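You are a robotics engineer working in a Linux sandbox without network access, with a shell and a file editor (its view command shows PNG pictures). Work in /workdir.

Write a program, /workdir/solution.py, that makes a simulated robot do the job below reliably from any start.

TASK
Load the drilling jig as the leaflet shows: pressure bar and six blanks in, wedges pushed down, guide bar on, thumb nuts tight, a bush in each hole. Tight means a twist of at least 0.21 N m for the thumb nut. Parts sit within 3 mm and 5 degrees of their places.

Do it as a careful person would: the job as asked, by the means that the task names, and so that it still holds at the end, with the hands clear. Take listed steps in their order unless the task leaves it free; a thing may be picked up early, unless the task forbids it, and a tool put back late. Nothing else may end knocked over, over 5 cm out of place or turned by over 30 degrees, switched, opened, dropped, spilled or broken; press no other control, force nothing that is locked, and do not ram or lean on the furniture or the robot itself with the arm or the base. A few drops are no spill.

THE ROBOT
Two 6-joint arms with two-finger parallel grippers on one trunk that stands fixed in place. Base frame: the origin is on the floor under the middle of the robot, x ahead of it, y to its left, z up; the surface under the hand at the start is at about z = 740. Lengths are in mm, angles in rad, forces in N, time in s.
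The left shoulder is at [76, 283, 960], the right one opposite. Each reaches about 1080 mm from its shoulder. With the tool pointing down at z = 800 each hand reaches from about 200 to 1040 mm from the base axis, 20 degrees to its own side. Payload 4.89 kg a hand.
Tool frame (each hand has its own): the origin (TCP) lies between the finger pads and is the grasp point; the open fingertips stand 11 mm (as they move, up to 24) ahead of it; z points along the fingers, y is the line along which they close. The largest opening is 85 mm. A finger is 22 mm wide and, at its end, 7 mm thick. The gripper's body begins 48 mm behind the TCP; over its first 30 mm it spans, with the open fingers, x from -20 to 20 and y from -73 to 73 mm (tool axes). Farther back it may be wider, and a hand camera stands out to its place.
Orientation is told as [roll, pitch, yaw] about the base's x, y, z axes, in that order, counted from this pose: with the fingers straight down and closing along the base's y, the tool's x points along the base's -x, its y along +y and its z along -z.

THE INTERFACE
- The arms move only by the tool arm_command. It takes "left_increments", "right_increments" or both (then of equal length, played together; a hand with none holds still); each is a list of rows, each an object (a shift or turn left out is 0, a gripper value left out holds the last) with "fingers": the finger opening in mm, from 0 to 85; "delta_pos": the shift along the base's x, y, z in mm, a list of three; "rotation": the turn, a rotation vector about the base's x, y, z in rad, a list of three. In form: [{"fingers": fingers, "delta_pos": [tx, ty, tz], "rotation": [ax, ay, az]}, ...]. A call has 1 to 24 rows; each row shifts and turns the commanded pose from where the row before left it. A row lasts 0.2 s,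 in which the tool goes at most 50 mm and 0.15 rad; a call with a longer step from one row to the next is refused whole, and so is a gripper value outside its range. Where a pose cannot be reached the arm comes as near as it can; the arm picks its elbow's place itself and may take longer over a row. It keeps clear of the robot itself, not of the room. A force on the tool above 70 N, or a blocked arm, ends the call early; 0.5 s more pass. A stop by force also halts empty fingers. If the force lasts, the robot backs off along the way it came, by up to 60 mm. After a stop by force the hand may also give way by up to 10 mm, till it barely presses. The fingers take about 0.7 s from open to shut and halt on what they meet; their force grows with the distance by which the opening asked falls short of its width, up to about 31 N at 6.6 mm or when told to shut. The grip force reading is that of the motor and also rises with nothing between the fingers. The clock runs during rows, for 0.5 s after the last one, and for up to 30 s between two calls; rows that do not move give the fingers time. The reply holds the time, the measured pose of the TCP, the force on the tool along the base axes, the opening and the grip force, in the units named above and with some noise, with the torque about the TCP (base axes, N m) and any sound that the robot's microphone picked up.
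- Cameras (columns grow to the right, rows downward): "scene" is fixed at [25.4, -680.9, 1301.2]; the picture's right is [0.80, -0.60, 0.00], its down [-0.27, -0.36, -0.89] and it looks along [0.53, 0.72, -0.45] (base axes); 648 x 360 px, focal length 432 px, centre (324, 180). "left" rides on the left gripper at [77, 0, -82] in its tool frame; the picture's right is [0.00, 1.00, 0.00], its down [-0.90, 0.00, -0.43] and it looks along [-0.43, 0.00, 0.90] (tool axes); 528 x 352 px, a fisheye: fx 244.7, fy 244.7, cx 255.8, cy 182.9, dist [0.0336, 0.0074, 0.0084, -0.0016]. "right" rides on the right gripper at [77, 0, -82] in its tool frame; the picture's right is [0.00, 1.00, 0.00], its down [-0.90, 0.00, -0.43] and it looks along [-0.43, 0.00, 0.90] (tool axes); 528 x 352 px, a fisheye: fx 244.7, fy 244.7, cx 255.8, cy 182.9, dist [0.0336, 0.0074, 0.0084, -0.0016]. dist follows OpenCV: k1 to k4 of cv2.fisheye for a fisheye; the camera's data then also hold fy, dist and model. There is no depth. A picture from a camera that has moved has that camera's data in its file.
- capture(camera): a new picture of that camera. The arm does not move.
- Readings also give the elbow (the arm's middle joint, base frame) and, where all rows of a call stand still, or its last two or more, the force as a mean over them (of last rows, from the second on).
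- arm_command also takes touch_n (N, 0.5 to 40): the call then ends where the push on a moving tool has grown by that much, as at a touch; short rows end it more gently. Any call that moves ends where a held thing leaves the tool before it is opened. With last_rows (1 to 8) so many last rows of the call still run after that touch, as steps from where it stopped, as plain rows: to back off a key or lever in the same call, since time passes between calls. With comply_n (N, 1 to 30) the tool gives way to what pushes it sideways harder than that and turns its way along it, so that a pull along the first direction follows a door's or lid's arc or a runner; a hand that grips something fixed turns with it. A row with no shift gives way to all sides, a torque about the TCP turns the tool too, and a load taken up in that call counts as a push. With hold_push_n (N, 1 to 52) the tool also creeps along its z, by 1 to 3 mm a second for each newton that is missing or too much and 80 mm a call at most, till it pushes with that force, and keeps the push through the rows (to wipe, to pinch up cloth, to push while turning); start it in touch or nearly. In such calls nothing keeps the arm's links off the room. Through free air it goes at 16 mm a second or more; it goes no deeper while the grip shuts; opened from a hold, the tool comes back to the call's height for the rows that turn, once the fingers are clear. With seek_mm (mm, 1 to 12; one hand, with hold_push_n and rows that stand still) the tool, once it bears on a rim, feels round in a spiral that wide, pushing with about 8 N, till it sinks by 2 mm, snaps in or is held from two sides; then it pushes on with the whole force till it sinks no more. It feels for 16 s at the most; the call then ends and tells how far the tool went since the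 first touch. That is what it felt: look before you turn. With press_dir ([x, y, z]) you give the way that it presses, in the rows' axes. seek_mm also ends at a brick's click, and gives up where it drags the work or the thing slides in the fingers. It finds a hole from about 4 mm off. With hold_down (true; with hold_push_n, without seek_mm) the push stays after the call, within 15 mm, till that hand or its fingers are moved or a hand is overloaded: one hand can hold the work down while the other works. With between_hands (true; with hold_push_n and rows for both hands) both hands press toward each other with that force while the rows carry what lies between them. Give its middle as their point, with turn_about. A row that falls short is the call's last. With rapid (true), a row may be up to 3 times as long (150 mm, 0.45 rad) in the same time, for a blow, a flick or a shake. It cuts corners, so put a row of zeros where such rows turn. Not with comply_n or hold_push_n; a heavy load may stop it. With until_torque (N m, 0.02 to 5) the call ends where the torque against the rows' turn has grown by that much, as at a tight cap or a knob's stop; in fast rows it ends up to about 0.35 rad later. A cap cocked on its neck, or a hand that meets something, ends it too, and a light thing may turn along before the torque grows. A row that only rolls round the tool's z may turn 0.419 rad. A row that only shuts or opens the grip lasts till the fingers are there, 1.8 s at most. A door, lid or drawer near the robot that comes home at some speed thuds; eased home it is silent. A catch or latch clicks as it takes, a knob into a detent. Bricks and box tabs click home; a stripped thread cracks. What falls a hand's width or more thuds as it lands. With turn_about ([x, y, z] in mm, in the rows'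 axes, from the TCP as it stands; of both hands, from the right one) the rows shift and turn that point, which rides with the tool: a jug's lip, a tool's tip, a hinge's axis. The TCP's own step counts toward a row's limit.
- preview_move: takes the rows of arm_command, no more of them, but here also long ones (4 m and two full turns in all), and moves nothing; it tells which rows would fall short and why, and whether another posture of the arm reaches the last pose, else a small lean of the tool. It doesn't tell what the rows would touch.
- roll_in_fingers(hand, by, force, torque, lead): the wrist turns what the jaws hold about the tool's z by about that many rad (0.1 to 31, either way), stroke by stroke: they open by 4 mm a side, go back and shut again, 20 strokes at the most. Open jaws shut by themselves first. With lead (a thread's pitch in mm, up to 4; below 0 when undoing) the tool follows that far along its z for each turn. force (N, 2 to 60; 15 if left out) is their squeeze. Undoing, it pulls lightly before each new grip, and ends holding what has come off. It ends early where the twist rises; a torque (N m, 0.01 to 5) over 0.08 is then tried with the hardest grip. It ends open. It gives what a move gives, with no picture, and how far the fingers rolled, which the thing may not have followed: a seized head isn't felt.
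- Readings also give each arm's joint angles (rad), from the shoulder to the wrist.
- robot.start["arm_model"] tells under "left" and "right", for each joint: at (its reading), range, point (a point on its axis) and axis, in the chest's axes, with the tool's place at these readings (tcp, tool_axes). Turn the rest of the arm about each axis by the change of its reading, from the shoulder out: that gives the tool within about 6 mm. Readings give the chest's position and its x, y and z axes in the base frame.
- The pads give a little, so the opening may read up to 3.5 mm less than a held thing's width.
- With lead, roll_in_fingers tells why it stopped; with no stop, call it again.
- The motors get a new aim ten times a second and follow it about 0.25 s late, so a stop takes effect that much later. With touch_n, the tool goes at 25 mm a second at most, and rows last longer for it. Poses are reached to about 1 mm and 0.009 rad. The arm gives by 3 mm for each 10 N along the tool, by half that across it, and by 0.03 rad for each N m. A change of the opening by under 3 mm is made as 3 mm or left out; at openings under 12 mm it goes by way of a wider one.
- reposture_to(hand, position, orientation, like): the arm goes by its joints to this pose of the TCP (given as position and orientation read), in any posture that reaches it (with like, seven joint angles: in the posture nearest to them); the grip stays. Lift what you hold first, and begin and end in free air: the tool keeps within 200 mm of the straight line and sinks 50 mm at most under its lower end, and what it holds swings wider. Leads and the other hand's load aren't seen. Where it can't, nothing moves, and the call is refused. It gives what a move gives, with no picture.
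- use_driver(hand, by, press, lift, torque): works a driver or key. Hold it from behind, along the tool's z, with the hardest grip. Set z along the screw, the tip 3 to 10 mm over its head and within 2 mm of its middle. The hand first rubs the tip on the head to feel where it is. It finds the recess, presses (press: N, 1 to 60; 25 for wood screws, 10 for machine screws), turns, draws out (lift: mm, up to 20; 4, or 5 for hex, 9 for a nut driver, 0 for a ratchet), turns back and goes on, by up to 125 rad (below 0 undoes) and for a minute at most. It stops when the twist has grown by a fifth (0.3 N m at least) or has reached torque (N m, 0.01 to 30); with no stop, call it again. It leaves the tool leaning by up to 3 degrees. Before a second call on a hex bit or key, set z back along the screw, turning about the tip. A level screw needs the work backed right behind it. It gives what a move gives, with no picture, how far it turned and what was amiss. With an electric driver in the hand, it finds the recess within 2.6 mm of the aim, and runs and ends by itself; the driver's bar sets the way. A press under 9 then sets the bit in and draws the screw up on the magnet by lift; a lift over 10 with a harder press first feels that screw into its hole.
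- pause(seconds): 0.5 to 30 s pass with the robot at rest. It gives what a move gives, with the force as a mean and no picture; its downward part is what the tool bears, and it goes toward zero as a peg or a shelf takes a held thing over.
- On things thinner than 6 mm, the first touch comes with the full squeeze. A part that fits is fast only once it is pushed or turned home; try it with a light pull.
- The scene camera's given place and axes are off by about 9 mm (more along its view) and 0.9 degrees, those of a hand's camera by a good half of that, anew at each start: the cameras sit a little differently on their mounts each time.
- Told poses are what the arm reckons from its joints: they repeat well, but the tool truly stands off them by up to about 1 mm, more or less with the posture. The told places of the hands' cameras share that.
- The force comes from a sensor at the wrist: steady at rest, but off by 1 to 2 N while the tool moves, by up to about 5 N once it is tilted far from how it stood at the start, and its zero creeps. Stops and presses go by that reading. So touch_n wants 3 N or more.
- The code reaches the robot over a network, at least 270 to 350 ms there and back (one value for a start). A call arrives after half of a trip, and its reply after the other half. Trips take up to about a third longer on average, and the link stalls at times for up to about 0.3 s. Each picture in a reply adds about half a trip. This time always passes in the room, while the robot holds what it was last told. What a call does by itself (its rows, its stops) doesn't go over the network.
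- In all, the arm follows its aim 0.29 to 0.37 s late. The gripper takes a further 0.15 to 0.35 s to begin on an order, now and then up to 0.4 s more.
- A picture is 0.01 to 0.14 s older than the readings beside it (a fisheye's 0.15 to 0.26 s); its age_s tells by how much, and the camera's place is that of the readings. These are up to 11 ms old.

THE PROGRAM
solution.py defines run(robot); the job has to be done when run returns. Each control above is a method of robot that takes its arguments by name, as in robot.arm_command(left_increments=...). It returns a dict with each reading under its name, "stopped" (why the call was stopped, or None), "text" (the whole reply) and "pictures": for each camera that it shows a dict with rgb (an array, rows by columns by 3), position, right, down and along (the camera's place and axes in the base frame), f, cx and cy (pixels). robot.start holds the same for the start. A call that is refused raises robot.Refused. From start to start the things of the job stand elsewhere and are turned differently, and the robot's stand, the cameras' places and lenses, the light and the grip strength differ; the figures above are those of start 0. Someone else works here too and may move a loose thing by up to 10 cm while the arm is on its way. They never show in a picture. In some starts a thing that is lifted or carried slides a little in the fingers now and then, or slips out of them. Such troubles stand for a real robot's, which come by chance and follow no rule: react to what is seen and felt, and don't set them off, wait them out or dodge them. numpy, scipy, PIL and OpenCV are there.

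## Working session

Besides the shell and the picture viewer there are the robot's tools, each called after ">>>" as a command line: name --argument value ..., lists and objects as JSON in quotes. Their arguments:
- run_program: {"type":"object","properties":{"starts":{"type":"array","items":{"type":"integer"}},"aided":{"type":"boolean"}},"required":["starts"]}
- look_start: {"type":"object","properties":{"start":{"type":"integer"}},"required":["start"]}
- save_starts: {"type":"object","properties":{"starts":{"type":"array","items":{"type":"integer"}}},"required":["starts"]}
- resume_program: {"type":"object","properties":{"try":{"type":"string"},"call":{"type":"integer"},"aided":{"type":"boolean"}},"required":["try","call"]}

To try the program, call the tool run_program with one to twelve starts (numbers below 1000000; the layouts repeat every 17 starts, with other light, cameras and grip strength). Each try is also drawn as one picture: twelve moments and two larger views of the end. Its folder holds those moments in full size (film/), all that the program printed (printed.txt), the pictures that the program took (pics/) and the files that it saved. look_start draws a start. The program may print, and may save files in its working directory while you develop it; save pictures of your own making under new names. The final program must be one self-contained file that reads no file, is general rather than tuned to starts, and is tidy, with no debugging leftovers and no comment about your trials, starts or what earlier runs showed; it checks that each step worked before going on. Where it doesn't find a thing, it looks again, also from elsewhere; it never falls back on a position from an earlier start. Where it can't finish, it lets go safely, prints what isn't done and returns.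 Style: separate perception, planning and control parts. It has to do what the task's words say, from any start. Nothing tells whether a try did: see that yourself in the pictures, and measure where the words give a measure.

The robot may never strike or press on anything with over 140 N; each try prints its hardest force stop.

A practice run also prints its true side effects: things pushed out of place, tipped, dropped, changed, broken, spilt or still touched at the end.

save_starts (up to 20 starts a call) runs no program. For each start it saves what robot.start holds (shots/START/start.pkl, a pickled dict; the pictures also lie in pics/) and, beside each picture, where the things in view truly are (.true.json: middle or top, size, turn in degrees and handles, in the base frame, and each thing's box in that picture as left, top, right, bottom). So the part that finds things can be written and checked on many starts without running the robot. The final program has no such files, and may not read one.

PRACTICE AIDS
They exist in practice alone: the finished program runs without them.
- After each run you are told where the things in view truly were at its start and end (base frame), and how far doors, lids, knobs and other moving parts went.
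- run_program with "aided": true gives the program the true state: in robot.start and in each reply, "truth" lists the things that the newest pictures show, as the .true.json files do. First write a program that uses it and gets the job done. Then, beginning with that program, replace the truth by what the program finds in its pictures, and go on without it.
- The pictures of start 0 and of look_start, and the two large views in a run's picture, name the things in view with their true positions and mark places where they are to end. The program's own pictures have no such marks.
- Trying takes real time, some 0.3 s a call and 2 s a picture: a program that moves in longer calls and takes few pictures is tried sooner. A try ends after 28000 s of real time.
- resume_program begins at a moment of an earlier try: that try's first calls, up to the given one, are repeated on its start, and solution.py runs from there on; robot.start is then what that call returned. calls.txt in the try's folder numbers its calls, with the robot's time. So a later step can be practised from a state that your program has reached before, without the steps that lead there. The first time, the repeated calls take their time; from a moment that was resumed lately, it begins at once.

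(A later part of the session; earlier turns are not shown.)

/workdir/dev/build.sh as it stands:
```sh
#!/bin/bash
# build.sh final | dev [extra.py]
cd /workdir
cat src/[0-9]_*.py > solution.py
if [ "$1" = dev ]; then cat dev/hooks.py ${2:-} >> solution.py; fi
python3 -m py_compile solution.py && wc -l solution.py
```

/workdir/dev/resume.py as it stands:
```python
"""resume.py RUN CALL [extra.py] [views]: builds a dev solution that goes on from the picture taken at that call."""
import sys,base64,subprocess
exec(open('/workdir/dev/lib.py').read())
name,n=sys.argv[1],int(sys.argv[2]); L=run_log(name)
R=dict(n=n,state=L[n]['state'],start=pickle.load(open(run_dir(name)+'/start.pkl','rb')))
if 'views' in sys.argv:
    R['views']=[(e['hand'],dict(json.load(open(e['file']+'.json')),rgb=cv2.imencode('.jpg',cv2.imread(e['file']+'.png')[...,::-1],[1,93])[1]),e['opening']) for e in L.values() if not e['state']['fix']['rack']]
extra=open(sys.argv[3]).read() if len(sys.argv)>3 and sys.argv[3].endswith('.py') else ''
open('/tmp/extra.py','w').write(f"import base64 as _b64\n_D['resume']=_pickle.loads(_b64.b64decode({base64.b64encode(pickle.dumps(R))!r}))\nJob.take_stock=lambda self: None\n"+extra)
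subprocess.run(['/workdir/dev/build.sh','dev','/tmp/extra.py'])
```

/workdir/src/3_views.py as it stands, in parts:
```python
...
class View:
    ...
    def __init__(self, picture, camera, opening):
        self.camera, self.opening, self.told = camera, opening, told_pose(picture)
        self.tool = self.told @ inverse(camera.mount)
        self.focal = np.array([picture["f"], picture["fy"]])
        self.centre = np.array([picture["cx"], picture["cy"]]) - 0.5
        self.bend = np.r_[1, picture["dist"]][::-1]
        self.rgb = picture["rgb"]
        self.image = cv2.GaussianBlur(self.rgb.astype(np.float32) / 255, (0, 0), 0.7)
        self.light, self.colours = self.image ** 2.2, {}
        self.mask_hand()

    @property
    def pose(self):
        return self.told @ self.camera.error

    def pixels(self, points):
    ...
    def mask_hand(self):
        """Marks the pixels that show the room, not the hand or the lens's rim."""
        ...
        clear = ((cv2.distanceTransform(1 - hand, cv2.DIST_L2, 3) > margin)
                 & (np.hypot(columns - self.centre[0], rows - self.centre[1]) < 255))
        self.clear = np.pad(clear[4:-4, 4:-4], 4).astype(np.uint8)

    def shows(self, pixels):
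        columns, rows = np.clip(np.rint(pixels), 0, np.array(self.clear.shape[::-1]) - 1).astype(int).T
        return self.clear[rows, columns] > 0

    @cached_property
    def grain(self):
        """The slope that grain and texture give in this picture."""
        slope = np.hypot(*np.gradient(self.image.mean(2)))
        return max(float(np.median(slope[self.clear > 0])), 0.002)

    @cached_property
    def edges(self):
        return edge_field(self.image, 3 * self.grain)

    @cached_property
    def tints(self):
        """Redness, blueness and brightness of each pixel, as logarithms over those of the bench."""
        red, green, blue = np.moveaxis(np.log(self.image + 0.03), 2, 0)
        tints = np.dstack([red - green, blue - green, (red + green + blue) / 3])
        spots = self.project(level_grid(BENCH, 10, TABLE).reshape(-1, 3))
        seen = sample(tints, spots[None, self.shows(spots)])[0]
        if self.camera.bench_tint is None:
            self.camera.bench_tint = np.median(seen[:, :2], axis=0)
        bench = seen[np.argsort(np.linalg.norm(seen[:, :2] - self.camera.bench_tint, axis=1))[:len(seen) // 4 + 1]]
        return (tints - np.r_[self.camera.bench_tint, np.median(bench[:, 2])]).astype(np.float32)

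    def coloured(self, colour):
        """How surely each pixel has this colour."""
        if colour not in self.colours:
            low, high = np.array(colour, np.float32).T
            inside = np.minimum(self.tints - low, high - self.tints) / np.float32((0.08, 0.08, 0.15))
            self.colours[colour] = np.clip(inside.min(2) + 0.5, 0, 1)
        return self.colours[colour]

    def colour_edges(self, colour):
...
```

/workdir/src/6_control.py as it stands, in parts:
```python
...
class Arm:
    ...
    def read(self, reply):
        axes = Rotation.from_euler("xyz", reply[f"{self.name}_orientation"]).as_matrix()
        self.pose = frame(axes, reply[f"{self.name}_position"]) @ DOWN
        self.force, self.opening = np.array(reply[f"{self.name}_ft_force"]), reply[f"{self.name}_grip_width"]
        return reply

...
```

```bash
cd /workdir; cat src/7_job.py
```

```text
# ======================================================================================
# The job
# ======================================================================================

ATTEMPTS, MOVES = 5, 6      # the tries at a step, and the moves of a part within one
LIFT = 35.0                 # a part is lifted this far gently
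TIGHT, THREAD = 0.37, 1.25  # the twist asked for on a thumb nut (N m), and its thread's pitch
WEDGING = (24, 34, 44)      # the pushes on a wedge, till it is down

SURVEY = {"right": ((500, -400), (700, -400), (680, -150), (500, -150)),
          "left": ((500, 350), (680, 350), (680, 120), (500, 120))}
# Attitudes of the hand for looking at something: yaw, and lean about the base's x and y.
ALL_ROUND = ((1.57, 0, 0), (0, 0.4, 0), (0, 0, -0.45), (0, 0, 0), (0, -0.4, 0), (-1.57, 0, 0))
SIDES = ((1.57, 0, -0.3), (0, 0, -0.4), (-1.57, 0, -0.3))
CLOSER = ((1.57, 0, 0), (0, 0, 0), (-1.57, 0, 0))
# Where a part is tried, along and across the jig, till it goes in.
DODGES = ((0, 0), (1.2, 0), (-1.2, 0), (0, -1.3), (0, 1.3), (1.8, 1.5), (-1.8, -1.5), (-1.8, 1.5), (1.8, -1.5))


class Job:
    def __init__(self, robot):
        self.left, self.right = Arm(robot, "left"), Arm(robot, "right")
        self.arms = (self.right, self.left)
        self.world = World()

    # ---- getting about ----

    def travel(self, arm, goal, opening=None):
        """Takes a hand, with what it holds, over everything to the goal; the other one makes room."""
        for other in self.arms:
            if other is not arm and np.linalg.norm(other.aim[:3, 3] - other.home[:3, 3]) > 20:
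                self._travel(other, other.home)
        self._travel(arm, goal, opening)

    def _travel(self, arm, goal, opening=None):
        load = carry(arm.held, arm.part.shape.cloud) if arm.part else None
        up, *rest = route(arm.reach, arm.aim, goal, max(arm.opening, opening or 0), self.world.bodies(), load)
        if opening is not None and up[2, 3] > arm.aim[2, 3] + 1:
            arm.go(up)
        arm.go(up, *rest, opening=opening)

    # ---- looking ----

    def look_from(self, arm, poses):
        views = []
        for pose in poses:
            self.travel(arm, pose, 85)
            views.append(arm.look())
        return views

    def survey(self, arm, yaw=0.0):
        return self.look_from(arm, [pointing((x, y, TABLE + 320), yaw) for x, y in SURVEY[arm.name]])

    def look_at(self, arm, target, distance, attitudes):
        for distance in (distance, distance + 50, distance + 100):
            poses = looks_at(arm.reach, arm.camera.mount, target, distance, attitudes, self.world.bodies())
            if len(poses) > len(attitudes) / 2:
                break
        return self.look_from(arm, poses)

    def find_fixture(self, kind, views, count, least):
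        """Finds a fixture in the views, or else in new ones from other sides."""
        doubt = (4, 4, 0, 0, 0, 0.03) if all(view.camera.calibrated for view in views) else (8, 8, 7, 0, 0, 0.03)
        for yaw in (None, 1.2, -1.2):
            if yaw:
                views = [view for arm in self.arms for view in self.survey(arm, yaw)]
            body = find_fixture(kind, views, doubt, count, self.world.bodies())
            if body.score > least:
                return body
        raise Trouble(f"the {kind.name} is not to be found")

    def take_stock(self):
        """Finds everything on the bench, and the true places of the hands' cameras."""
        world = self.world = World()
        self._travel(self.left, self.left.home)
        right, left = (self.survey(arm) for arm in self.arms)
        world.jig = self.find_fixture(JIG, right, 4, 0.33)
        world.leaflet = self.find_fixture(LEAFLET, right, 4, 0.4)
        views = right + left
        for arm, own in ((self.left, left), (self.right, right)):
            close = self.look_at(arm, carry(world.jig.pose, (0, -10, 60)), 280, ALL_ROUND)
            world.jig = calibrate(arm.camera, own, close, world.jig)
            if world.jig.score < 0.35:
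                raise Trouble(f"the {arm.name} camera does not make out the jig")
            views += close
        world.leaflet = fit_body(world.leaflet, views, (8, 8, 0, 0, 0, 0.02), [world.jig])
        world.leaflet.pose[2, 3] = TABLE
        world.rack = self.find_fixture(RACK, views, 2, 0.35)
        world.loose = find_racked(world.rack, views, [world.jig])
        world.board = self.find_fixture(BOARD, views, 2, 0.45)
        world.find_parts(views)

    def search_near(self, arm, kind, place, span=140):
        views = self.look_at(arm, np.r_[place[:2], TABLE + 10], 200 + span * 0.7, CLOSER)
        self.world.find_again(kind, views, [(value - span, value + span) for value in place[:2]], checked=True)

    def search_everywhere(self, kind):
        for yaw in (0.0, 1.4, -1.4):
            self.world.find_again(kind, [view for arm in self.arms for view in self.survey(arm, yaw)], BENCH)
            if not self.world.missing(kind):
                return
        if not self.world.lying(kind):
            raise Trouble(f"no {kind.name} is to be found")

    def sits(self, arm, seat):
        """Looks whether a part is at its seat, from where the hand is and then from other sides."""
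        view = arm.look()
        self.world.refit_jig(view)
        return (self.world.shows_seated(seat, [view])
                or self.world.shows_seated(seat, self.look_at(arm, self.world.seated[seat].middle, 200, SIDES)))

    # ---- handling a part ----

    def arms_for(self, part):
        return self.arms[::-1] if self.world.racked(part) or part.middle[1] > 170 else self.arms

    def plan(self, parts, ways):
        """The first of the parts that one of the ways can move, with the arm, the move and its maker."""
        for part in sorted(parts, key=lambda part: -part.score):
            for (planner, make), arm in itertools.product(ways, self.arms_for(part)):
                move = planner(arm.reach, arm.camera.mount, part, self.world.bodies(part))
                if move:
                    return part, arm, move, make
        return None

    def move_one(self, parts, *ways):
        """Moves one of the parts in one of the ways, or else into the open. Tells whether there was room to.

        If it is gone, or if it is not yet sure how one of them lies, it looks for that instead.
        """
        for part in parts:
            if not (part.upright or part.checked):
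                self.search_near(self.arms_for(part)[0], part.kind, part.middle, 30)
                return True
        planned = self.plan(parts, (*ways, (plan_setting_down, self.put_aside), (plan_drag, self.drag)))
        if not planned:
            return False
        part, arm, move, make = planned
        if self.pick(arm, part, move):
            make(arm, move)
        else:
            self.world.loose.remove(part)
            self.search_near(arm, part.kind, part.middle)
        return True

    def clear_round_jig(self):
        """Brings into the open what the loaded jig would leave no room to grip."""
        reaches = [arm.reach for arm in self.arms]
        for kind in (GUIDE, NUT, BUSH):
            if self.world.missing(kind):
                self.search_everywhere(kind)
            for _ in range(2 * MOVES):
                if not self.move_one([part for part in self.world.lying(kind)
                                      if hemmed_in(reaches, self.right.camera.mount, part, self.world)]):
                    break

    def pick(self, arm, part, move):
        """Looks at a part from close by, if need be from other sides, and grips it. Tells whether it was there."""
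        grip, opening, planned, others = move.grip, move.pick.opening, part.pose, self.world.bodies(part)
        tool = move.pick.pose @ grip.tool
        hover = hover_over(arm.reach, tool, opening, self.world.bodies())
        hidden = not in_sight(tool, grip.width, hover @ arm.camera.mount, others)
        views = self.look_at(arm, part.middle, 200, CLOSER) if hidden else []
        self.travel(arm, hover, opening)
        if not self.world.refit_part(part, views + [arm.look()]):
            return False
        tool = part.pose @ inverse(planned) @ tool
        if hand_room(arm.reach, tool, opening, others) < 0.5:
            raise Trouble(f"the {part.kind.name} lies nearer to something than it seemed")
        arm.go(shift(z=arm.aim[2, 3] - tool[2, 3] - 8) @ tool)
        if arm.feel(tool, touch=4) and arm.pose[2, 3] > tool[2, 3] + 3:
            raise Trouble(f"the fingers met something over the {part.kind.name}")
        x, _, z = (inverse(arm.pose) @ tool)[:3, 3]
        self.world.loose.remove(part)
        arm.take(part, shift(x, 0, z) @ inverse(grip.tool), grip.width)
        return True

    def sight_load(self, arm):
        """Sees how the part lies between the pads. Gives the view."""
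        view = arm.look()
        held, support = fit_held(arm.part.kind, arm.held, view, self.world.bodies())
        if support > SEEN:
            arm.held = held
        arm.part.pose = view.tool @ arm.held
        return view

    def leave(self, arm, pose, opening):
        """Lets go of a part that is on the bench at this pose."""
        self.world.loose.append(Body(arm.let_go(opening).kind, pose, score=1.0))
        arm.rise(50, step=10)

    def set_down(self, arm, goal, opening):
        """Stands or lays what the hand holds on the bench."""
        self.travel(arm, shift(z=45) @ goal @ inverse(arm.held))
        self.sight_load(arm)
        tool = goal @ inverse(arm.held)
        arm.go(shift(z=10) @ tool, step=12)
        arm.feel(shift(z=-4) @ tool, touch=3, step=1.2)
        self.leave(arm, goal, opening)

    def lift_out(self, arm, height=LIFT):
        if not arm.lift(height):
            raise Trouble(f"the {arm.part.kind.name} is stuck")

    def put_aside(self, arm, move):
        self.lift_out(arm)
        self.set_down(arm, move.place.pose, move.place.opening)

    def drag(self, arm, move):
        arm.feel(shift(*(move.place.pose - move.pick.pose)[:3, 3] + (0, 0, 1)) @ arm.aim, touch=15)
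        self.leave(arm, shift(z=-1) @ arm.pose @ arm.held, move.place.opening)

    # ---- putting a part in ----

    def height_over(self, arm, seat):
        """How far the held part's middle is over where it would be in its seat."""
        middle = seat.kind.shape.middle
        return carry(arm.pose @ arm.held, middle)[2] - carry(seat.pose(self.world.jig), middle)[2]

    def feel_for_stop(self, arm, tool):
        """Dips one end of the pressure bar and slides it up to its stop. Gives the tool's true place."""
        jig, dip = self.world.jig.pose, STOP_TOP - FLOOR - 7
        corner = BAR_SEAT.pose(self.world.jig) @ shift(x=BAR.shape.size[0] / 2)

        def dipped(x, z):
            return nudge(tool, (x, 0, z, 0, 0.07, 0), corner)

        arm.go(dipped(-4, BAR_SEAT.mouth + 4))
        arm.feel(dipped(-4, dip), step=3)
        if arm.pose[2, 3] > dipped(-4, dip)[2, 3] + 3 or not arm.feel(dipped(7, dip), touch=3.5, step=0.5):
            return tool
        found = (arm.pose - dipped(0, dip))[:3, 3] @ jig[:3, 0]
        tool = nudge(tool, (found - 0.6, 0, 0, 0, 0, 0), jig)
        arm.play(arm.reach.between(arm.aim, shift(z=dip - 3) @ tool, 1))
        return tool

    def sink(self, arm, seat):
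        """Feels straight down to the seat from where the part is. Tells whether it is in."""
        arm.feel(shift(z=-3 - self.height_over(arm, seat)) @ arm.pose, touch=seat.touch, step=2)
        return self.height_over(arm, seat) < seat.slack

    def rub_onto_studs(self, arm, seat):
        """Rubs the guide bar about on the studs' tips, in ever wider loops, till it has sunk over both."""
        along, across = self.world.jig.pose[:3, :2].T
        for sway in (2.5, 3.5, 4.5, 5.5, 6.5, 6.5):
            arm.rub([shift(*min(sway, 4.5) * np.cos(angle) * along + sway * np.sin(angle) * across) @ arm.aim
                     for angle in np.linspace(0, 2 * np.pi, 17)] + [arm.aim])
            if self.height_over(arm, seat) < 7:
                break
        return self.sink(arm, seat)

    def twist_home(self, arm, seat, tool):
        """Twists a bush that sticks in its hole to and fro, as far as the hand has room, till it is down."""
        def turned(pose, angle):
            return nudge(pose, (0, 0, 0, 0, 0, angle), shift(*(tool @ arm.held)[:3, 3]))

        def is_clear(angle):
            pose = turned(shift(z=1) @ tool, angle)
            return arm.reach.can(pose) and hand_room(arm.reach, pose, arm.width + 5, self.world.bodies()) > 1

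        now = 0.0
        for most in (0.5, -0.5, 1.0, -1.0):
            angle = max(itertools.takewhile(is_clear, np.linspace(0, most, 6)[1:]), key=abs, default=0.0)
            arm.rub([turned(arm.aim, part) for part in np.linspace(0, angle - now, 17)])
            now = angle
            if self.height_over(arm, seat) < 2.5:
                break
        return self.sink(arm, seat)

    def lower(self, arm, seat, tool):
        """Feels the held part's way down to where the tool would have it seated. Tells whether it is in."""
        if seat is GUIDE_SEAT:
            return self.rub_onto_studs(arm, seat)
        arm.feel(shift(z=-3) @ tool, touch=seat.touch, step=2)
        if seat.kind is NUT and not arm.seek(5):
            return False
        if seat.kind is BUSH and 2.5 < self.height_over(arm, seat) < SHANK - 1:
            return self.twist_home(arm, seat, tool)
        return self.height_over(arm, seat) < seat.slack

    def insert(self, arm, seat, likeness):
        """Brings the held part over its seat, sights both, and tries it there and round about."""
        def tool_at(dodge=(0, 0)):
            return seat.pose(self.world.jig) @ shift(*dodge) @ likeness @ inverse(arm.held)

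        self.travel(arm, shift(z=seat.entry) @ tool_at())
        for dodge in DODGES:
            self.world.refit_jig(self.sight_load(arm), arm.part)
            tool = tool_at(dodge)
            if seat is BAR_SEAT:
                tool = self.feel_for_stop(arm, tool)
            else:
                arm.go(shift(z=seat.mouth + 5) @ tool, step=12)
            if self.lower(arm, seat, tool):
                return
            self.lift_out(arm, seat.entry - self.height_over(arm, seat))
        raise Trouble(f"the {seat.kind.name} does not go in")

    def tighten(self, arm):
        """Runs the nut between the fingers down its stud till it is tight, which leaves the hand open."""
        if not any(arm.screw(TIGHT, THREAD) for _ in range(6)):
            raise Trouble("a thumb nut does not get tight")
        arm.part = None

    def put_in(self, seat, arm, move):
        """Puts the held part into its seat and leaves it there. If it is then not seen there, it is sought."""
        world, part, opening = self.world, arm.part, move.place.opening
        if arm.lift(LIFT):
            self.insert(arm, seat, inverse(seat.pose(world.jig)) @ move.place.pose)
        elif not (world.stands_in(part, seat)
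                  and self.lower(arm, seat, shift(z=-self.height_over(arm, seat)) @ arm.aim)):
            raise Trouble(f"the {seat.kind.name} is stuck")
        if hand_room(arm.reach, shift(z=2) @ arm.pose, opening, world.bodies()) < 1:
            opening = arm.width + 4.5
        if seat.kind is NUT:
            self.tighten(arm)
        else:
            arm.let_go(opening)
        part.pose = shift(z=max(self.height_over(arm, seat), 0) * (seat.kind is WEDGE)) @ seat.pose(world.jig)
        world.seated[seat] = part
        arm.rise(50, step=12)
        if seat.kind is not WEDGE and not self.sits(arm, seat):
            self.search_near(arm, seat.kind, world.seated.pop(seat).middle)

    def fill(self, seat):
        """Gets a part into a seat, if need be by way of an open place."""
        most_lean = 1.0 if seat.kind in (BLANK, WEDGE) else 0.1
        for _ in range(MOVES):
            if not self.world.lying(seat.kind):
                self.search_everywhere(seat.kind)
            to_seat = partial(plan_move, goals=[seat.pose(self.world.jig)], most_lean=most_lean)
            if not self.move_one(self.world.parts_for(seat), (to_seat, partial(self.put_in, seat))):
                raise Trouble(f"there is no room to grip the {seat.kind.name}")
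            if seat in self.world.seated:
                return
        raise Trouble(f"the {seat.kind.name} is not to be brought to the jig")

    def recover(self):
        """Gets the hands empty and clear after a step that did not work."""
        for arm in self.arms:
            if arm.part and arm.holds() and arm.lift(LIFT):
                part = replace(arm.part, pose=arm.pose @ arm.held)
                spot = free_spot(arm.reach, part, self.world.bodies())
                self.set_down(arm, part.kind.resting(frame(part.pose[:3, :3]), *spot), arm.width + 10)
            elif arm.part:
                part = arm.let_go(min(max(arm.opening, arm.width) + 8, 85))
                arm.rise(40, step=12)
                self.search_near(arm, part.kind, part.middle)

    # ---- pushing things home ----

    def poke_over(self, point, quarters, height, *touched):
        """Brings shut fingertips over a point. Gives the arm, and the pose that has them at the point."""
        for arm in self.arms[::-1]:
            tool = plan_poke(arm.reach, self.world.jig, point, quarters, self.world.bodies(*touched))
            if arm.reach.can(shift(z=CROSSING - point[2]) @ tool):
                self.travel(arm, shift(z=height) @ tool, 0)
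                return arm, tool
        raise Trouble("the jig is out of reach")

    def close_up_bar(self):
        """Pushes the pressure bar up to the blanks, which opens the notches for the wedges."""
        jig = self.world.jig
        arm, tool = self.poke_over(carry(jig.pose, (0, -50, FLOOR + 20)), (1,), 45)
        if arm.feel(tool) or not arm.feel(nudge(tool, (0, 20, 0, 0, 0, 0), jig.pose), touch=10, step=1):
            raise Trouble("the pressure bar is not felt where it should be")
        arm.go(tool, shift(z=45) @ tool, step=12)
        self.world.seated[BAR_SEAT].pose = jig.pose @ shift(0, -20.5, FLOOR)

    def push_wedge(self, seat):
        """Pushes a wedge down to its place with the shut fingertips."""
        wedge, place = self.world.seated[seat], seat.pose(self.world.jig)
        arm, tool = self.poke_over(carry(place, (0, 0, WEDGE.shape.size[2])), range(4), seat.slack + 10, wedge)
        down = (arm.feel(shift(z=-8) @ tool, step=2)
                and any(arm.press(force) and arm.pose[2, 3] < tool[2, 3] + 1.5 for force in WEDGING))
        wedge.pose = shift(z=arm.pose[2, 3] - tool[2, 3]) @ place
        arm.rise(50, step=12)
        if not down:
            raise Trouble("a wedge does not go down")

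    # ---- the whole ----

    def inspect(self):
        """Looks the loaded jig over; a nut or bush that is not home is put in again."""
        arm, world = self.right, self.world
        views = self.look_at(arm, carry(world.jig.pose, (0, -20, 100)), 260, SIDES)
        for seat in SEATS:
            if seat not in world.seated:
                self.fill(seat)
            elif not (world.shows_seated(seat, views) or self.sits(arm, seat)):
                if seat.kind in (NUT, BUSH):
                    self.search_near(arm, seat.kind, world.seated.pop(seat).middle)
                raise Trouble(f"the {seat.kind.name} is not seen at its place")

    def steps(self):
        def filling(seats):
            return [(f"{seat.kind.name} in place", partial(self.fill, seat)) for seat in seats]

        # Each wedge is pushed twice, since the other one's push may ease it.
        return [("things found", self.take_stock), ("room made", self.clear_round_jig),
                *filling([BAR_SEAT, *BLANK_SEATS]),
                ("pressure bar against the blanks", self.close_up_bar), *filling(WEDGE_SEATS),
                *[("wedge pushed down", partial(self.push_wedge, seat)) for seat in WEDGE_SEATS * 2],
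                *filling([GUIDE_SEAT, *NUT_SEATS, *BUSH_SEATS]), ("last look", self.inspect)]

    def attempt(self, step):
        """Tries a step a few times, each time with empty hands. Tells whether it worked."""
        for _ in range(ATTEMPTS):
            try:
                self.recover()
                step()
                return True
            except Trouble as trouble:
                print(f"trouble: {trouble}")
        return False

    def withdraw(self):
        for arm in self.arms:
            self._travel(arm, arm.home)


def run(robot):
    job = Job(robot)
    steps = job.steps()
    while steps and job.attempt(steps[0][1]):
        del steps[0]
    if not job.attempt(job.withdraw):
        steps.append(("hands clear", None))
    if steps:
        print("not done: " + ", ".join(dict.fromkeys(name for name, _ in steps)))
```

```bash
cd /workdir; cp -r src src.bak_1135; python3 - <<'EOF'
p='src/3_views.py'; s=open(p).read()
s=s.replace('''        self.image = cv2.GaussianBlur(self.rgb.astype(np.float32) / 255, (0, 0), 0.7)
        self.light, self.colours = self.image ** 2.2, {}
        self.mask_hand()

    @property
    def pose(self):
        return self.told @ self.camera.error
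''','''        self.light, self.last_colour = self.image ** 2.2, {}
        self.mask_hand()

    @property
    def pose(self):
        return self.told @ self.camera.error

    @property
    def image(self):
        return cv2.GaussianBlur(self.rgb.astype(np.float32) / 255, (0, 0), 0.7)
''')
s=s.replace('''    @cached_property
    def tints(self):''','''    def tints(self):''')
s=s.replace('''        if colour not in self.colours:
            low, high = np.array(colour, np.float32).T
            inside = np.minimum(self.tints - low, high - self.tints) / np.float32((0.08, 0.08, 0.15))
            self.colours[colour] = np.clip(inside.min(2) + 0.5, 0, 1)
        return self.colours[colour]
''','''        if colour not in self.last_colour:
            (low, high), tints = np.array(colour, np.float32).T, self.tints()
            inside = np.minimum(tints - low, high - tints) / np.float32((0.08, 0.08, 0.15))
            self.last_colour = {colour: np.clip(inside.min(2) + 0.5, 0, 1)}
        return self.last_colour[colour]
''')
open(p,'w').write(s)
EOF
grep -n "tints\|\.colours" src/*.py dev/hooks.py dev/resume.py; python3 dev/mem.py 049_start56 > /tmp/mem_after.txt; diff /tmp/mem_before.txt /tmp/mem_after.txt
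```

```text
src/2_models.py:65:# A colour is a range of redness, blueness and brightness, each against the bench (View.tints).
src/3_views.py:113:    def tints(self):
src/3_views.py:116:        tints = np.dstack([red - green, blue - green, (red + green + blue) / 3])
src/3_views.py:118:        seen = sample(tints, spots[None, self.shows(spots)])[0]
src/3_views.py:122:        return (tints - np.r_[self.camera.bench_tint, np.median(bench[:, 2])]).astype(np.float32)
src/3_views.py:127:            (low, high), tints = np.array(colour, np.float32).T, self.tints()
src/3_views.py:128:            inside = np.minimum(tints - low, high - tints) / np.float32((0.08, 0.08, 0.15))
1,5c1,5
< 19 views (193, 193)
< rack (298, 297) 3.635643892
< racked (298, 297) 13.381761592
< board (312, 332) 17.135583081
< parts (402, 402) 61.224702478999994
---
> 19 views (147, 152)
> rack (211, 210) 3.8392837159999997
> racked (211, 210) 13.921736195
> board (238, 238) 18.034080564999996
> parts (245, 255) 60.244874871
```

```bash
cd /workdir; dev/build.sh dev
```

```text
1907 solution.py
```

>>> run_program --starts '[44,50,100,101,102,103,104,105]' --aided true

```text
start 44: the program ran to its end; ended at 1457 s after 433 calls; force stops 0; side effects: none; picture: runs/054_start44/film.png
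truly, at the start (base frame, mm): pressure bar middle [537.0, 9.0, 765.0], turned -90.0 degrees; guide bar middle [463.0, -41.0, 748.0], turned -88.0 degrees; slat blank middle [493.0, 292.0, 806.0], turned -91.0 degrees; slat blank middle [541.0, 291.0, 806.0], turned -91.0 degrees; slat blank middle [589.0, 290.0, 806.0], turned -91.0 degrees; slat blank middle [637.0, 289.0, 806.0], turned -91.0 degrees; slat blank middle [587.0, 234.0, 806.0], turned -91.0 degrees; slat blank middle [635.0, 233.0, 806.0], turned -91.0 degrees; clamping wedge middle [491.0, 236.0, 786.0], turned -91.0 degrees; clamping wedge middle [539.0, 235.0, 786.0], turned -91.0 degrees; drill bush middle [645.0, -188.0, 753.0], turned -32.0 degrees; drill bush middle [810.0, -335.0, 753.0], turned -68.0 degrees; drill bush middle [815.0, -163.0, 753.0], turned 162.0 degrees; drill bush middle [697.0, -85.0, 748.0], turned 85.0 degrees; drill bush middle [708.0, 29.0, 753.0], turned -37.0 degrees; drill bush middle [718.0, -187.0, 753.0], turned -160.0 degrees
truly, at the end (base frame, mm): pressure bar middle [617.0, 20.0, 785.0], turned -90.0 degrees; guide bar middle [638.0, 20.0, 888.0], turned -90.0 degrees; slat blank middle [638.0, -31.0, 820.0], turned -90.0 degrees; slat blank middle [638.0, 71.0, 820.0], turned -90.0 degrees; slat blank middle [638.0, 3.0, 820.0], turned -90.0 degrees; slat blank middle [638.0, 105.0, 820.0], turned -90.0 degrees; slat blank middle [638.0, 37.0, 820.0], turned -90.0 degrees; slat blank middle [638.0, -65.0, 820.0], turned -90.0 degrees; clamping wedge middle [603.0, -32.0, 806.0], turned -90.0 degrees; clamping wedge middle [603.0, 71.0, 806.0], turned -90.0 degrees; drill bush middle [639.0, 37.0, 894.0], turned 35.0 degrees; drill bush middle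 [639.0, -65.0, 894.0], turned 39.0 degrees; drill bush middle [638.0, -31.0, 894.0], turned -131.0 degrees; drill bush middle [638.0, 71.0, 894.0], turned 136.0 degrees; drill bush middle [638.0, 105.0, 894.0], turned -27.0 degrees; drill bush middle [638.0, 3.0, 894.0], turned -120.0 degrees
433 end; cpu 110 seated 18

start 50: the program ran to its end; ended at 1312 s after 390 calls; force stops 0; side effects: none; picture: runs/054_start50/film.png
truly, at the start (base frame, mm): pressure bar middle [405.0, 60.0, 765.0], turned 8.0 degrees; guide bar middle [619.0, -150.0, 748.0], turned 2.0 degrees; slat blank middle [503.0, 335.0, 806.0], turned -81.0 degrees; slat blank middle [550.0, 342.0, 806.0], turned -81.0 degrees; slat blank middle [598.0, 350.0, 806.0], turned -81.0 degrees; slat blank middle [645.0, 357.0, 806.0], turned -81.0 degrees; slat blank middle [606.0, 294.0, 806.0], turned -81.0 degrees; slat blank middle [654.0, 302.0, 806.0], turned -81.0 degrees; clamping wedge middle [511.0, 279.0, 786.0], turned -81.0 degrees; clamping wedge middle [559.0, 287.0, 786.0], turned -81.0 degrees; drill bush middle [600.0, -323.0, 753.0], turned 177.0 degrees; drill bush middle [542.0, -240.0, 753.0], turned -57.0 degrees; drill bush middle [763.0, 71.0, 753.0], turned -116.0 degrees; drill bush middle [406.0, -44.0, 753.0], turned 160.0 degrees; drill bush middle [578.0, -360.0, 753.0], turned 112.0 degrees; drill bush middle [758.0, -305.0, 753.0], turned -21.0 degrees
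truly, at the end (base frame, mm): pressure bar middle [617.0, 71.0, 785.0], turned 90.0 degrees; guide bar middle [638.0, 71.0, 888.0], turned 90.0 degrees; slat blank middle [638.0, -15.0, 820.0], turned -90.0 degrees; slat blank middle [638.0, 87.0, 820.0], turned -90.0 degrees; slat blank middle [638.0, 155.0, 820.0], turned -90.0 degrees; slat blank middle [638.0, 121.0, 820.0], turned -90.0 degrees; slat blank middle [638.0, 19.0, 820.0], turned -90.0 degrees; slat blank middle [638.0, 53.0, 820.0], turned -90.0 degrees; clamping wedge middle [603.0, 19.0, 806.0], turned -90.0 degrees; clamping wedge middle [603.0, 121.0, 806.0], turned -90.0 degrees; drill bush middle [638.0, 20.0, 896.0], turned -108.0 degrees; drill bush middle [638.0, 87.0, 894.0], turned 41.0 degrees; drill bush middle [638.0, 156.0, 894.0], turned -155.0 degrees; drill bush middle [638.0, 121.0, 894.0], turned -126.0 degrees; drill bush middle [638.0, 54.0, 894.0], turned 150.0 degrees; drill bush middle [638.0, -14.0, 894.0], turned 27.0 degrees
390 end; cpu 92 seated 18

start 100: the program ran to its end; ended at 1370 s after 427 calls; force stops 0; side effects: none; picture: runs/054_start100/film.png
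truly, at the start (base frame, mm): pressure bar middle [557.0, 49.0, 765.0], turned -77.0 degrees; guide bar middle [442.0, -24.0, 748.0], turned -91.0 degrees; slat blank middle [644.0, 337.0, 806.0], turned -108.0 degrees; slat blank middle [690.0, 322.0, 806.0], turned -108.0 degrees; slat blank middle [735.0, 307.0, 806.0], turned -108.0 degrees; slat blank middle [781.0, 292.0, 806.0], turned -108.0 degrees; slat blank middle [718.0, 253.0, 806.0], turned -108.0 degrees; slat blank middle [763.0, 239.0, 806.0], turned -108.0 degrees; clamping wedge middle [627.0, 283.0, 786.0], turned -108.0 degrees; clamping wedge middle [672.0, 268.0, 786.0], turned -108.0 degrees; drill bush middle [781.0, 31.0, 753.0], turned 169.0 degrees; drill bush middle [739.0, -209.0, 753.0], turned -14.0 degrees; drill bush middle [456.0, -348.0, 753.0], turned 82.0 degrees; drill bush middle [574.0, -271.0, 753.0], turned -2.0 degrees; drill bush middle [811.0, -89.0, 753.0], turned 160.0 degrees; drill bush middle [538.0, -242.0, 753.0], turned -172.0 degrees
truly, at the end (base frame, mm): pressure bar middle [667.0, 19.0, 785.0], turned -90.0 degrees; guide bar middle [687.0, 20.0, 888.0], turned -90.0 degrees; slat blank middle [688.0, 71.0, 820.0], turned -90.0 degrees; slat blank middle [688.0, 105.0, 820.0], turned -90.0 degrees; slat blank middle [688.0, 3.0, 820.0], turned -90.0 degrees; slat blank middle [688.0, -31.0, 820.0], turned -90.0 degrees; slat blank middle [688.0, -65.0, 820.0], turned -90.0 degrees; slat blank middle [688.0, 37.0, 820.0], turned -90.0 degrees; clamping wedge middle [653.0, -31.0, 806.0], turned -90.0 degrees; clamping wedge middle [653.0, 71.0, 806.0], turned -90.0 degrees; drill bush middle [687.0, 105.0, 894.0], turned 59.0 degrees; drill bush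 middle [688.0, -31.0, 894.0], turned -35.0 degrees; drill bush middle [688.0, -65.0, 894.0], turned 142.0 degrees; drill bush middle [687.0, 3.0, 894.0], turned 48.0 degrees; drill bush middle [687.0, 37.0, 894.0], turned -151.0 degrees; drill bush middle [688.0, 71.0, 894.0], turned -61.0 degrees
160 trouble: the blank does not go in
427 end; cpu 98 seated 18

start 101: the program ran to its end; ended at 1266 s after 373 calls; force stops 0; side effects: none; picture: runs/054_start101/film.png
truly, at the start (base frame, mm): pressure bar middle [405.0, 61.0, 765.0], turned 8.0 degrees; guide bar middle [619.0, -150.0, 748.0], turned 2.0 degrees; slat blank middle [503.0, 335.0, 806.0], turned -81.0 degrees; slat blank middle [550.0, 342.0, 806.0], turned -81.0 degrees; slat blank middle [597.0, 350.0, 806.0], turned -81.0 degrees; slat blank middle [645.0, 357.0, 806.0], turned -81.0 degrees; slat blank middle [606.0, 294.0, 806.0], turned -81.0 degrees; slat blank middle [654.0, 302.0, 806.0], turned -81.0 degrees; clamping wedge middle [511.0, 279.0, 786.0], turned -81.0 degrees; clamping wedge middle [559.0, 287.0, 786.0], turned -81.0 degrees; drill bush middle [600.0, -323.0, 753.0], turned 177.0 degrees; drill bush middle [542.0, -240.0, 753.0], turned -57.0 degrees; drill bush middle [763.0, 71.0, 753.0], turned -116.0 degrees; drill bush middle [406.0, -44.0, 753.0], turned 160.0 degrees; drill bush middle [578.0, -360.0, 753.0], turned 112.0 degrees; drill bush middle [758.0, -304.0, 753.0], turned -21.0 degrees
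truly, at the end (base frame, mm): pressure bar middle [617.0, 69.0, 785.0], turned 90.0 degrees; guide bar middle [639.0, 69.0, 888.0], turned 90.0 degrees; slat blank middle [638.0, 19.0, 820.0], turned -90.0 degrees; slat blank middle [638.0, 53.0, 820.0], turned -90.0 degrees; slat blank middle [638.0, 121.0, 820.0], turned -90.0 degrees; slat blank middle [638.0, 155.0, 820.0], turned -90.0 degrees; slat blank middle [638.0, 87.0, 820.0], turned -90.0 degrees; slat blank middle [638.0, -15.0, 820.0], turned -90.0 degrees; clamping wedge middle [603.0, 19.0, 806.0], turned -90.0 degrees; clamping wedge middle [603.0, 121.0, 806.0], turned -90.0 degrees; drill bush middle [639.0, 52.0, 894.0], turned -126.0 degrees; drill bush middle [639.0, 87.0, 894.0], turned 41.0 degrees; drill bush middle [639.0, 154.0, 894.0], turned -117.0 degrees; drill bush middle [639.0, 121.0, 896.0], turned 168.0 degrees; drill bush middle [638.0, 19.0, 894.0], turned 163.0 degrees; drill bush middle [639.0, -15.0, 894.0], turned 58.0 degrees
373 end; cpu 94 seated 18

start 102: the program ran to its end; ended at 1273 s after 377 calls; force stops 0; side effects: none; picture: runs/054_start102/film.png
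truly, at the start (base frame, mm): pressure bar middle [468.0, 87.0, 765.0], turned 129.0 degrees; guide bar middle [622.0, -195.0, 748.0], turned -4.0 degrees; slat blank middle [474.0, 284.0, 806.0], turned -88.0 degrees; slat blank middle [522.0, 286.0, 806.0], turned -88.0 degrees; slat blank middle [570.0, 288.0, 806.0], turned -88.0 degrees; slat blank middle [618.0, 290.0, 806.0], turned -88.0 degrees; slat blank middle [572.0, 232.0, 806.0], turned -88.0 degrees; slat blank middle [620.0, 234.0, 806.0], turned -88.0 degrees; clamping wedge middle [476.0, 228.0, 786.0], turned -88.0 degrees; clamping wedge middle [524.0, 230.0, 786.0], turned -88.0 degrees; drill bush middle [439.0, -156.0, 753.0], turned 138.0 degrees; drill bush middle [489.0, -317.0, 753.0], turned -161.0 degrees; drill bush middle [448.0, -48.0, 753.0], turned -61.0 degrees; drill bush middle [471.0, -99.0, 753.0], turned -25.0 degrees; drill bush middle [722.0, 66.0, 753.0], turned -86.0 degrees; drill bush middle [762.0, -309.0, 753.0], turned -112.0 degrees
truly, at the end (base frame, mm): pressure bar middle [617.0, 20.0, 785.0], turned 90.0 degrees; guide bar middle [639.0, 19.0, 888.0], turned 90.0 degrees; slat blank middle [638.0, -65.0, 820.0], turned -90.0 degrees; slat blank middle [638.0, -31.0, 820.0], turned -90.0 degrees; slat blank middle [638.0, 71.0, 820.0], turned -90.0 degrees; slat blank middle [638.0, 105.0, 820.0], turned -90.0 degrees; slat blank middle [638.0, 37.0, 820.0], turned -90.0 degrees; slat blank middle [638.0, 3.0, 820.0], turned -90.0 degrees; clamping wedge middle [603.0, -31.0, 806.0], turned -90.0 degrees; clamping wedge middle [603.0, 71.0, 806.0], turned -90.0 degrees; drill bush middle [639.0, 2.0, 894.0], turned -133.0 degrees; drill bush middle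 [639.0, -32.0, 894.0], turned -57.0 degrees; drill bush middle [639.0, 36.0, 894.0], turned -41.0 degrees; drill bush middle [639.0, 70.0, 894.0], turned 34.0 degrees; drill bush middle [639.0, 104.0, 894.0], turned -129.0 degrees; drill bush middle [639.0, -66.0, 894.0], turned -61.0 degrees
377 end; cpu 98 seated 18

start 103: the program ran to its end; ended at 1305 s after 396 calls; force stops 0; side effects: none; picture: runs/054_start103/film.png
truly, at the start (base frame, mm): pressure bar middle [596.0, -21.0, 765.0], turned -91.0 degrees; guide bar middle [509.0, -52.0, 748.0], turned 99.0 degrees; slat blank middle [507.0, 229.0, 806.0], turned -70.0 degrees; slat blank middle [552.0, 246.0, 806.0], turned -70.0 degrees; slat blank middle [597.0, 262.0, 806.0], turned -70.0 degrees; slat blank middle [642.0, 279.0, 806.0], turned -70.0 degrees; slat blank middle [616.0, 210.0, 806.0], turned -70.0 degrees; slat blank middle [661.0, 227.0, 806.0], turned -70.0 degrees; clamping wedge middle [526.0, 176.0, 786.0], turned -70.0 degrees; clamping wedge middle [571.0, 193.0, 786.0], turned -70.0 degrees; drill bush middle [604.0, -229.0, 753.0], turned -17.0 degrees; drill bush middle [823.0, -454.0, 753.0], turned -144.0 degrees; drill bush middle [803.0, -253.0, 748.0], turned -116.0 degrees; drill bush middle [494.0, -315.0, 753.0], turned 61.0 degrees; drill bush middle [839.0, 41.0, 753.0], turned -21.0 degrees; drill bush middle [546.0, -333.0, 753.0], turned -94.0 degrees
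truly, at the end (base frame, mm): pressure bar middle [717.0, -31.0, 785.0], turned -90.0 degrees; guide bar middle [739.0, -30.0, 888.0], turned 90.0 degrees; slat blank middle [738.0, -13.0, 820.0], turned -90.0 degrees; slat blank middle [738.0, -81.0, 820.0], turned -90.0 degrees; slat blank middle [738.0, -47.0, 820.0], turned -90.0 degrees; slat blank middle [738.0, 55.0, 820.0], turned -90.0 degrees; slat blank middle [738.0, 21.0, 820.0], turned -90.0 degrees; slat blank middle [738.0, -115.0, 820.0], turned -90.0 degrees; clamping wedge middle [703.0, 21.0, 805.0], turned -90.0 degrees; clamping wedge middle [703.0, -81.0, 806.0], turned -90.0 degrees; drill bush middle [739.0, -14.0, 894.0], turned 51.0 degrees; drill bush middle [739.0, -115.0, 894.0], turned -56.0 degrees; drill bush middle [739.0, 55.0, 894.0], turned -50.0 degrees; drill bush middle [739.0, -81.0, 894.0], turned 139.0 degrees; drill bush middle [738.0, 21.0, 894.0], turned 37.0 degrees; drill bush middle [739.0, -47.0, 894.0], turned -33.0 degrees
396 end; cpu 95 seated 18

start 104: the program ran to its end; ended at 1234 s after 368 calls; force stops 0; side effects: none; picture: runs/054_start104/film.png
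truly, at the start (base frame, mm): pressure bar middle [542.0, -80.0, 765.0], turned 41.0 degrees; guide bar middle [628.0, -287.0, 748.0], turned 178.0 degrees; slat blank middle [536.0, 120.0, 806.0], turned -61.0 degrees; slat blank middle [578.0, 143.0, 806.0], turned -61.0 degrees; slat blank middle [620.0, 167.0, 806.0], turned -61.0 degrees; slat blank middle [661.0, 190.0, 806.0], turned -61.0 degrees; slat blank middle [647.0, 118.0, 806.0], turned -61.0 degrees; slat blank middle [689.0, 141.0, 806.0], turned -61.0 degrees; clamping wedge middle [563.0, 71.0, 786.0], turned -61.0 degrees; clamping wedge middle [605.0, 94.0, 786.0], turned -61.0 degrees; drill bush middle [518.0, -218.0, 753.0], turned 158.0 degrees; drill bush middle [420.0, -360.0, 753.0], turned 153.0 degrees; drill bush middle [806.0, -524.0, 753.0], turned 44.0 degrees; drill bush middle [846.0, -205.0, 753.0], turned 27.0 degrees; drill bush middle [564.0, -392.0, 753.0], turned 63.0 degrees; drill bush middle [550.0, -463.0, 753.0], turned 161.0 degrees
truly, at the end (base frame, mm): pressure bar middle [717.0, -81.0, 785.0], turned 90.0 degrees; guide bar middle [738.0, -80.0, 888.0], turned -90.0 degrees; slat blank middle [738.0, -165.0, 820.0], turned -90.0 degrees; slat blank middle [738.0, -131.0, 820.0], turned -90.0 degrees; slat blank middle [738.0, -29.0, 820.0], turned -90.0 degrees; slat blank middle [738.0, 5.0, 820.0], turned -90.0 degrees; slat blank middle [738.0, -97.0, 820.0], turned -90.0 degrees; slat blank middle [738.0, -63.0, 820.0], turned -90.0 degrees; clamping wedge middle [703.0, -131.0, 806.0], turned -90.0 degrees; clamping wedge middle [703.0, -29.0, 806.0], turned -90.0 degrees; drill bush middle [738.0, 5.0, 894.0], turned 148.0 degrees; drill bush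 middle [739.0, -165.0, 894.0], turned -146.0 degrees; drill bush middle [739.0, -131.0, 894.0], turned -44.0 degrees; drill bush middle [739.0, -63.0, 894.0], turned 44.0 degrees; drill bush middle [739.0, -97.0, 894.0], turned 152.0 degrees; drill bush middle [738.0, -29.0, 894.0], turned -129.0 degrees
368 end; cpu 96 seated 18

start 105: the program ran to its end; ended at 1187 s after 368 calls; force stops 0; side effects: none; picture: runs/054_start105/film.png
truly, at the start (base frame, mm): pressure bar middle [473.0, -11.0, 765.0], turned -89.0 degrees; guide bar middle [623.0, -198.0, 748.0], turned -1.0 degrees; slat blank middle [440.0, 230.0, 806.0], turned -68.0 degrees; slat blank middle [485.0, 249.0, 806.0], turned -68.0 degrees; slat blank middle [529.0, 267.0, 806.0], turned -68.0 degrees; slat blank middle [573.0, 285.0, 806.0], turned -68.0 degrees; slat blank middle [550.0, 215.0, 806.0], turned -68.0 degrees; slat blank middle [595.0, 233.0, 806.0], turned -68.0 degrees; clamping wedge middle [461.0, 179.0, 786.0], turned -68.0 degrees; clamping wedge middle [506.0, 197.0, 786.0], turned -68.0 degrees; drill bush middle [550.0, -333.0, 753.0], turned 105.0 degrees; drill bush middle [446.0, -310.0, 753.0], turned -7.0 degrees; drill bush middle [385.0, -202.0, 753.0], turned -1.0 degrees; drill bush middle [894.0, -354.0, 753.0], turned 4.0 degrees; drill bush middle [769.0, -147.0, 753.0], turned -76.0 degrees; drill bush middle [428.0, -86.0, 753.0], turned -123.0 degrees
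truly, at the end (base frame, mm): pressure bar middle [617.0, 19.0, 785.0], turned -90.0 degrees; guide bar middle [638.0, 20.0, 888.0], turned 90.0 degrees; slat blank middle [638.0, -31.0, 820.0], turned -90.0 degrees; slat blank middle [638.0, -65.0, 820.0], turned -90.0 degrees; slat blank middle [638.0, 71.0, 820.0], turned -90.0 degrees; slat blank middle [638.0, 105.0, 820.0], turned -90.0 degrees; slat blank middle [638.0, 37.0, 820.0], turned -90.0 degrees; slat blank middle [638.0, 3.0, 820.0], turned -90.0 degrees; clamping wedge middle [603.0, -31.0, 806.0], turned -90.0 degrees; clamping wedge middle [603.0, 71.0, 806.0], turned -90.0 degrees; drill bush middle [638.0, 105.0, 894.0], turned 133.0 degrees; drill bush middle [638.0, 37.0, 894.0], turned 42.0 degrees; drill bush middle [638.0, -31.0, 894.0], turned 40.0 degrees; drill bush middle [638.0, 3.0, 894.0], turned 55.0 degrees; drill bush middle [638.0, 71.0, 894.0], turned -55.0 degrees; drill bush middle [638.0, -65.0, 894.0], turned -45.0 degrees
368 end; cpu 97 seated 18
```

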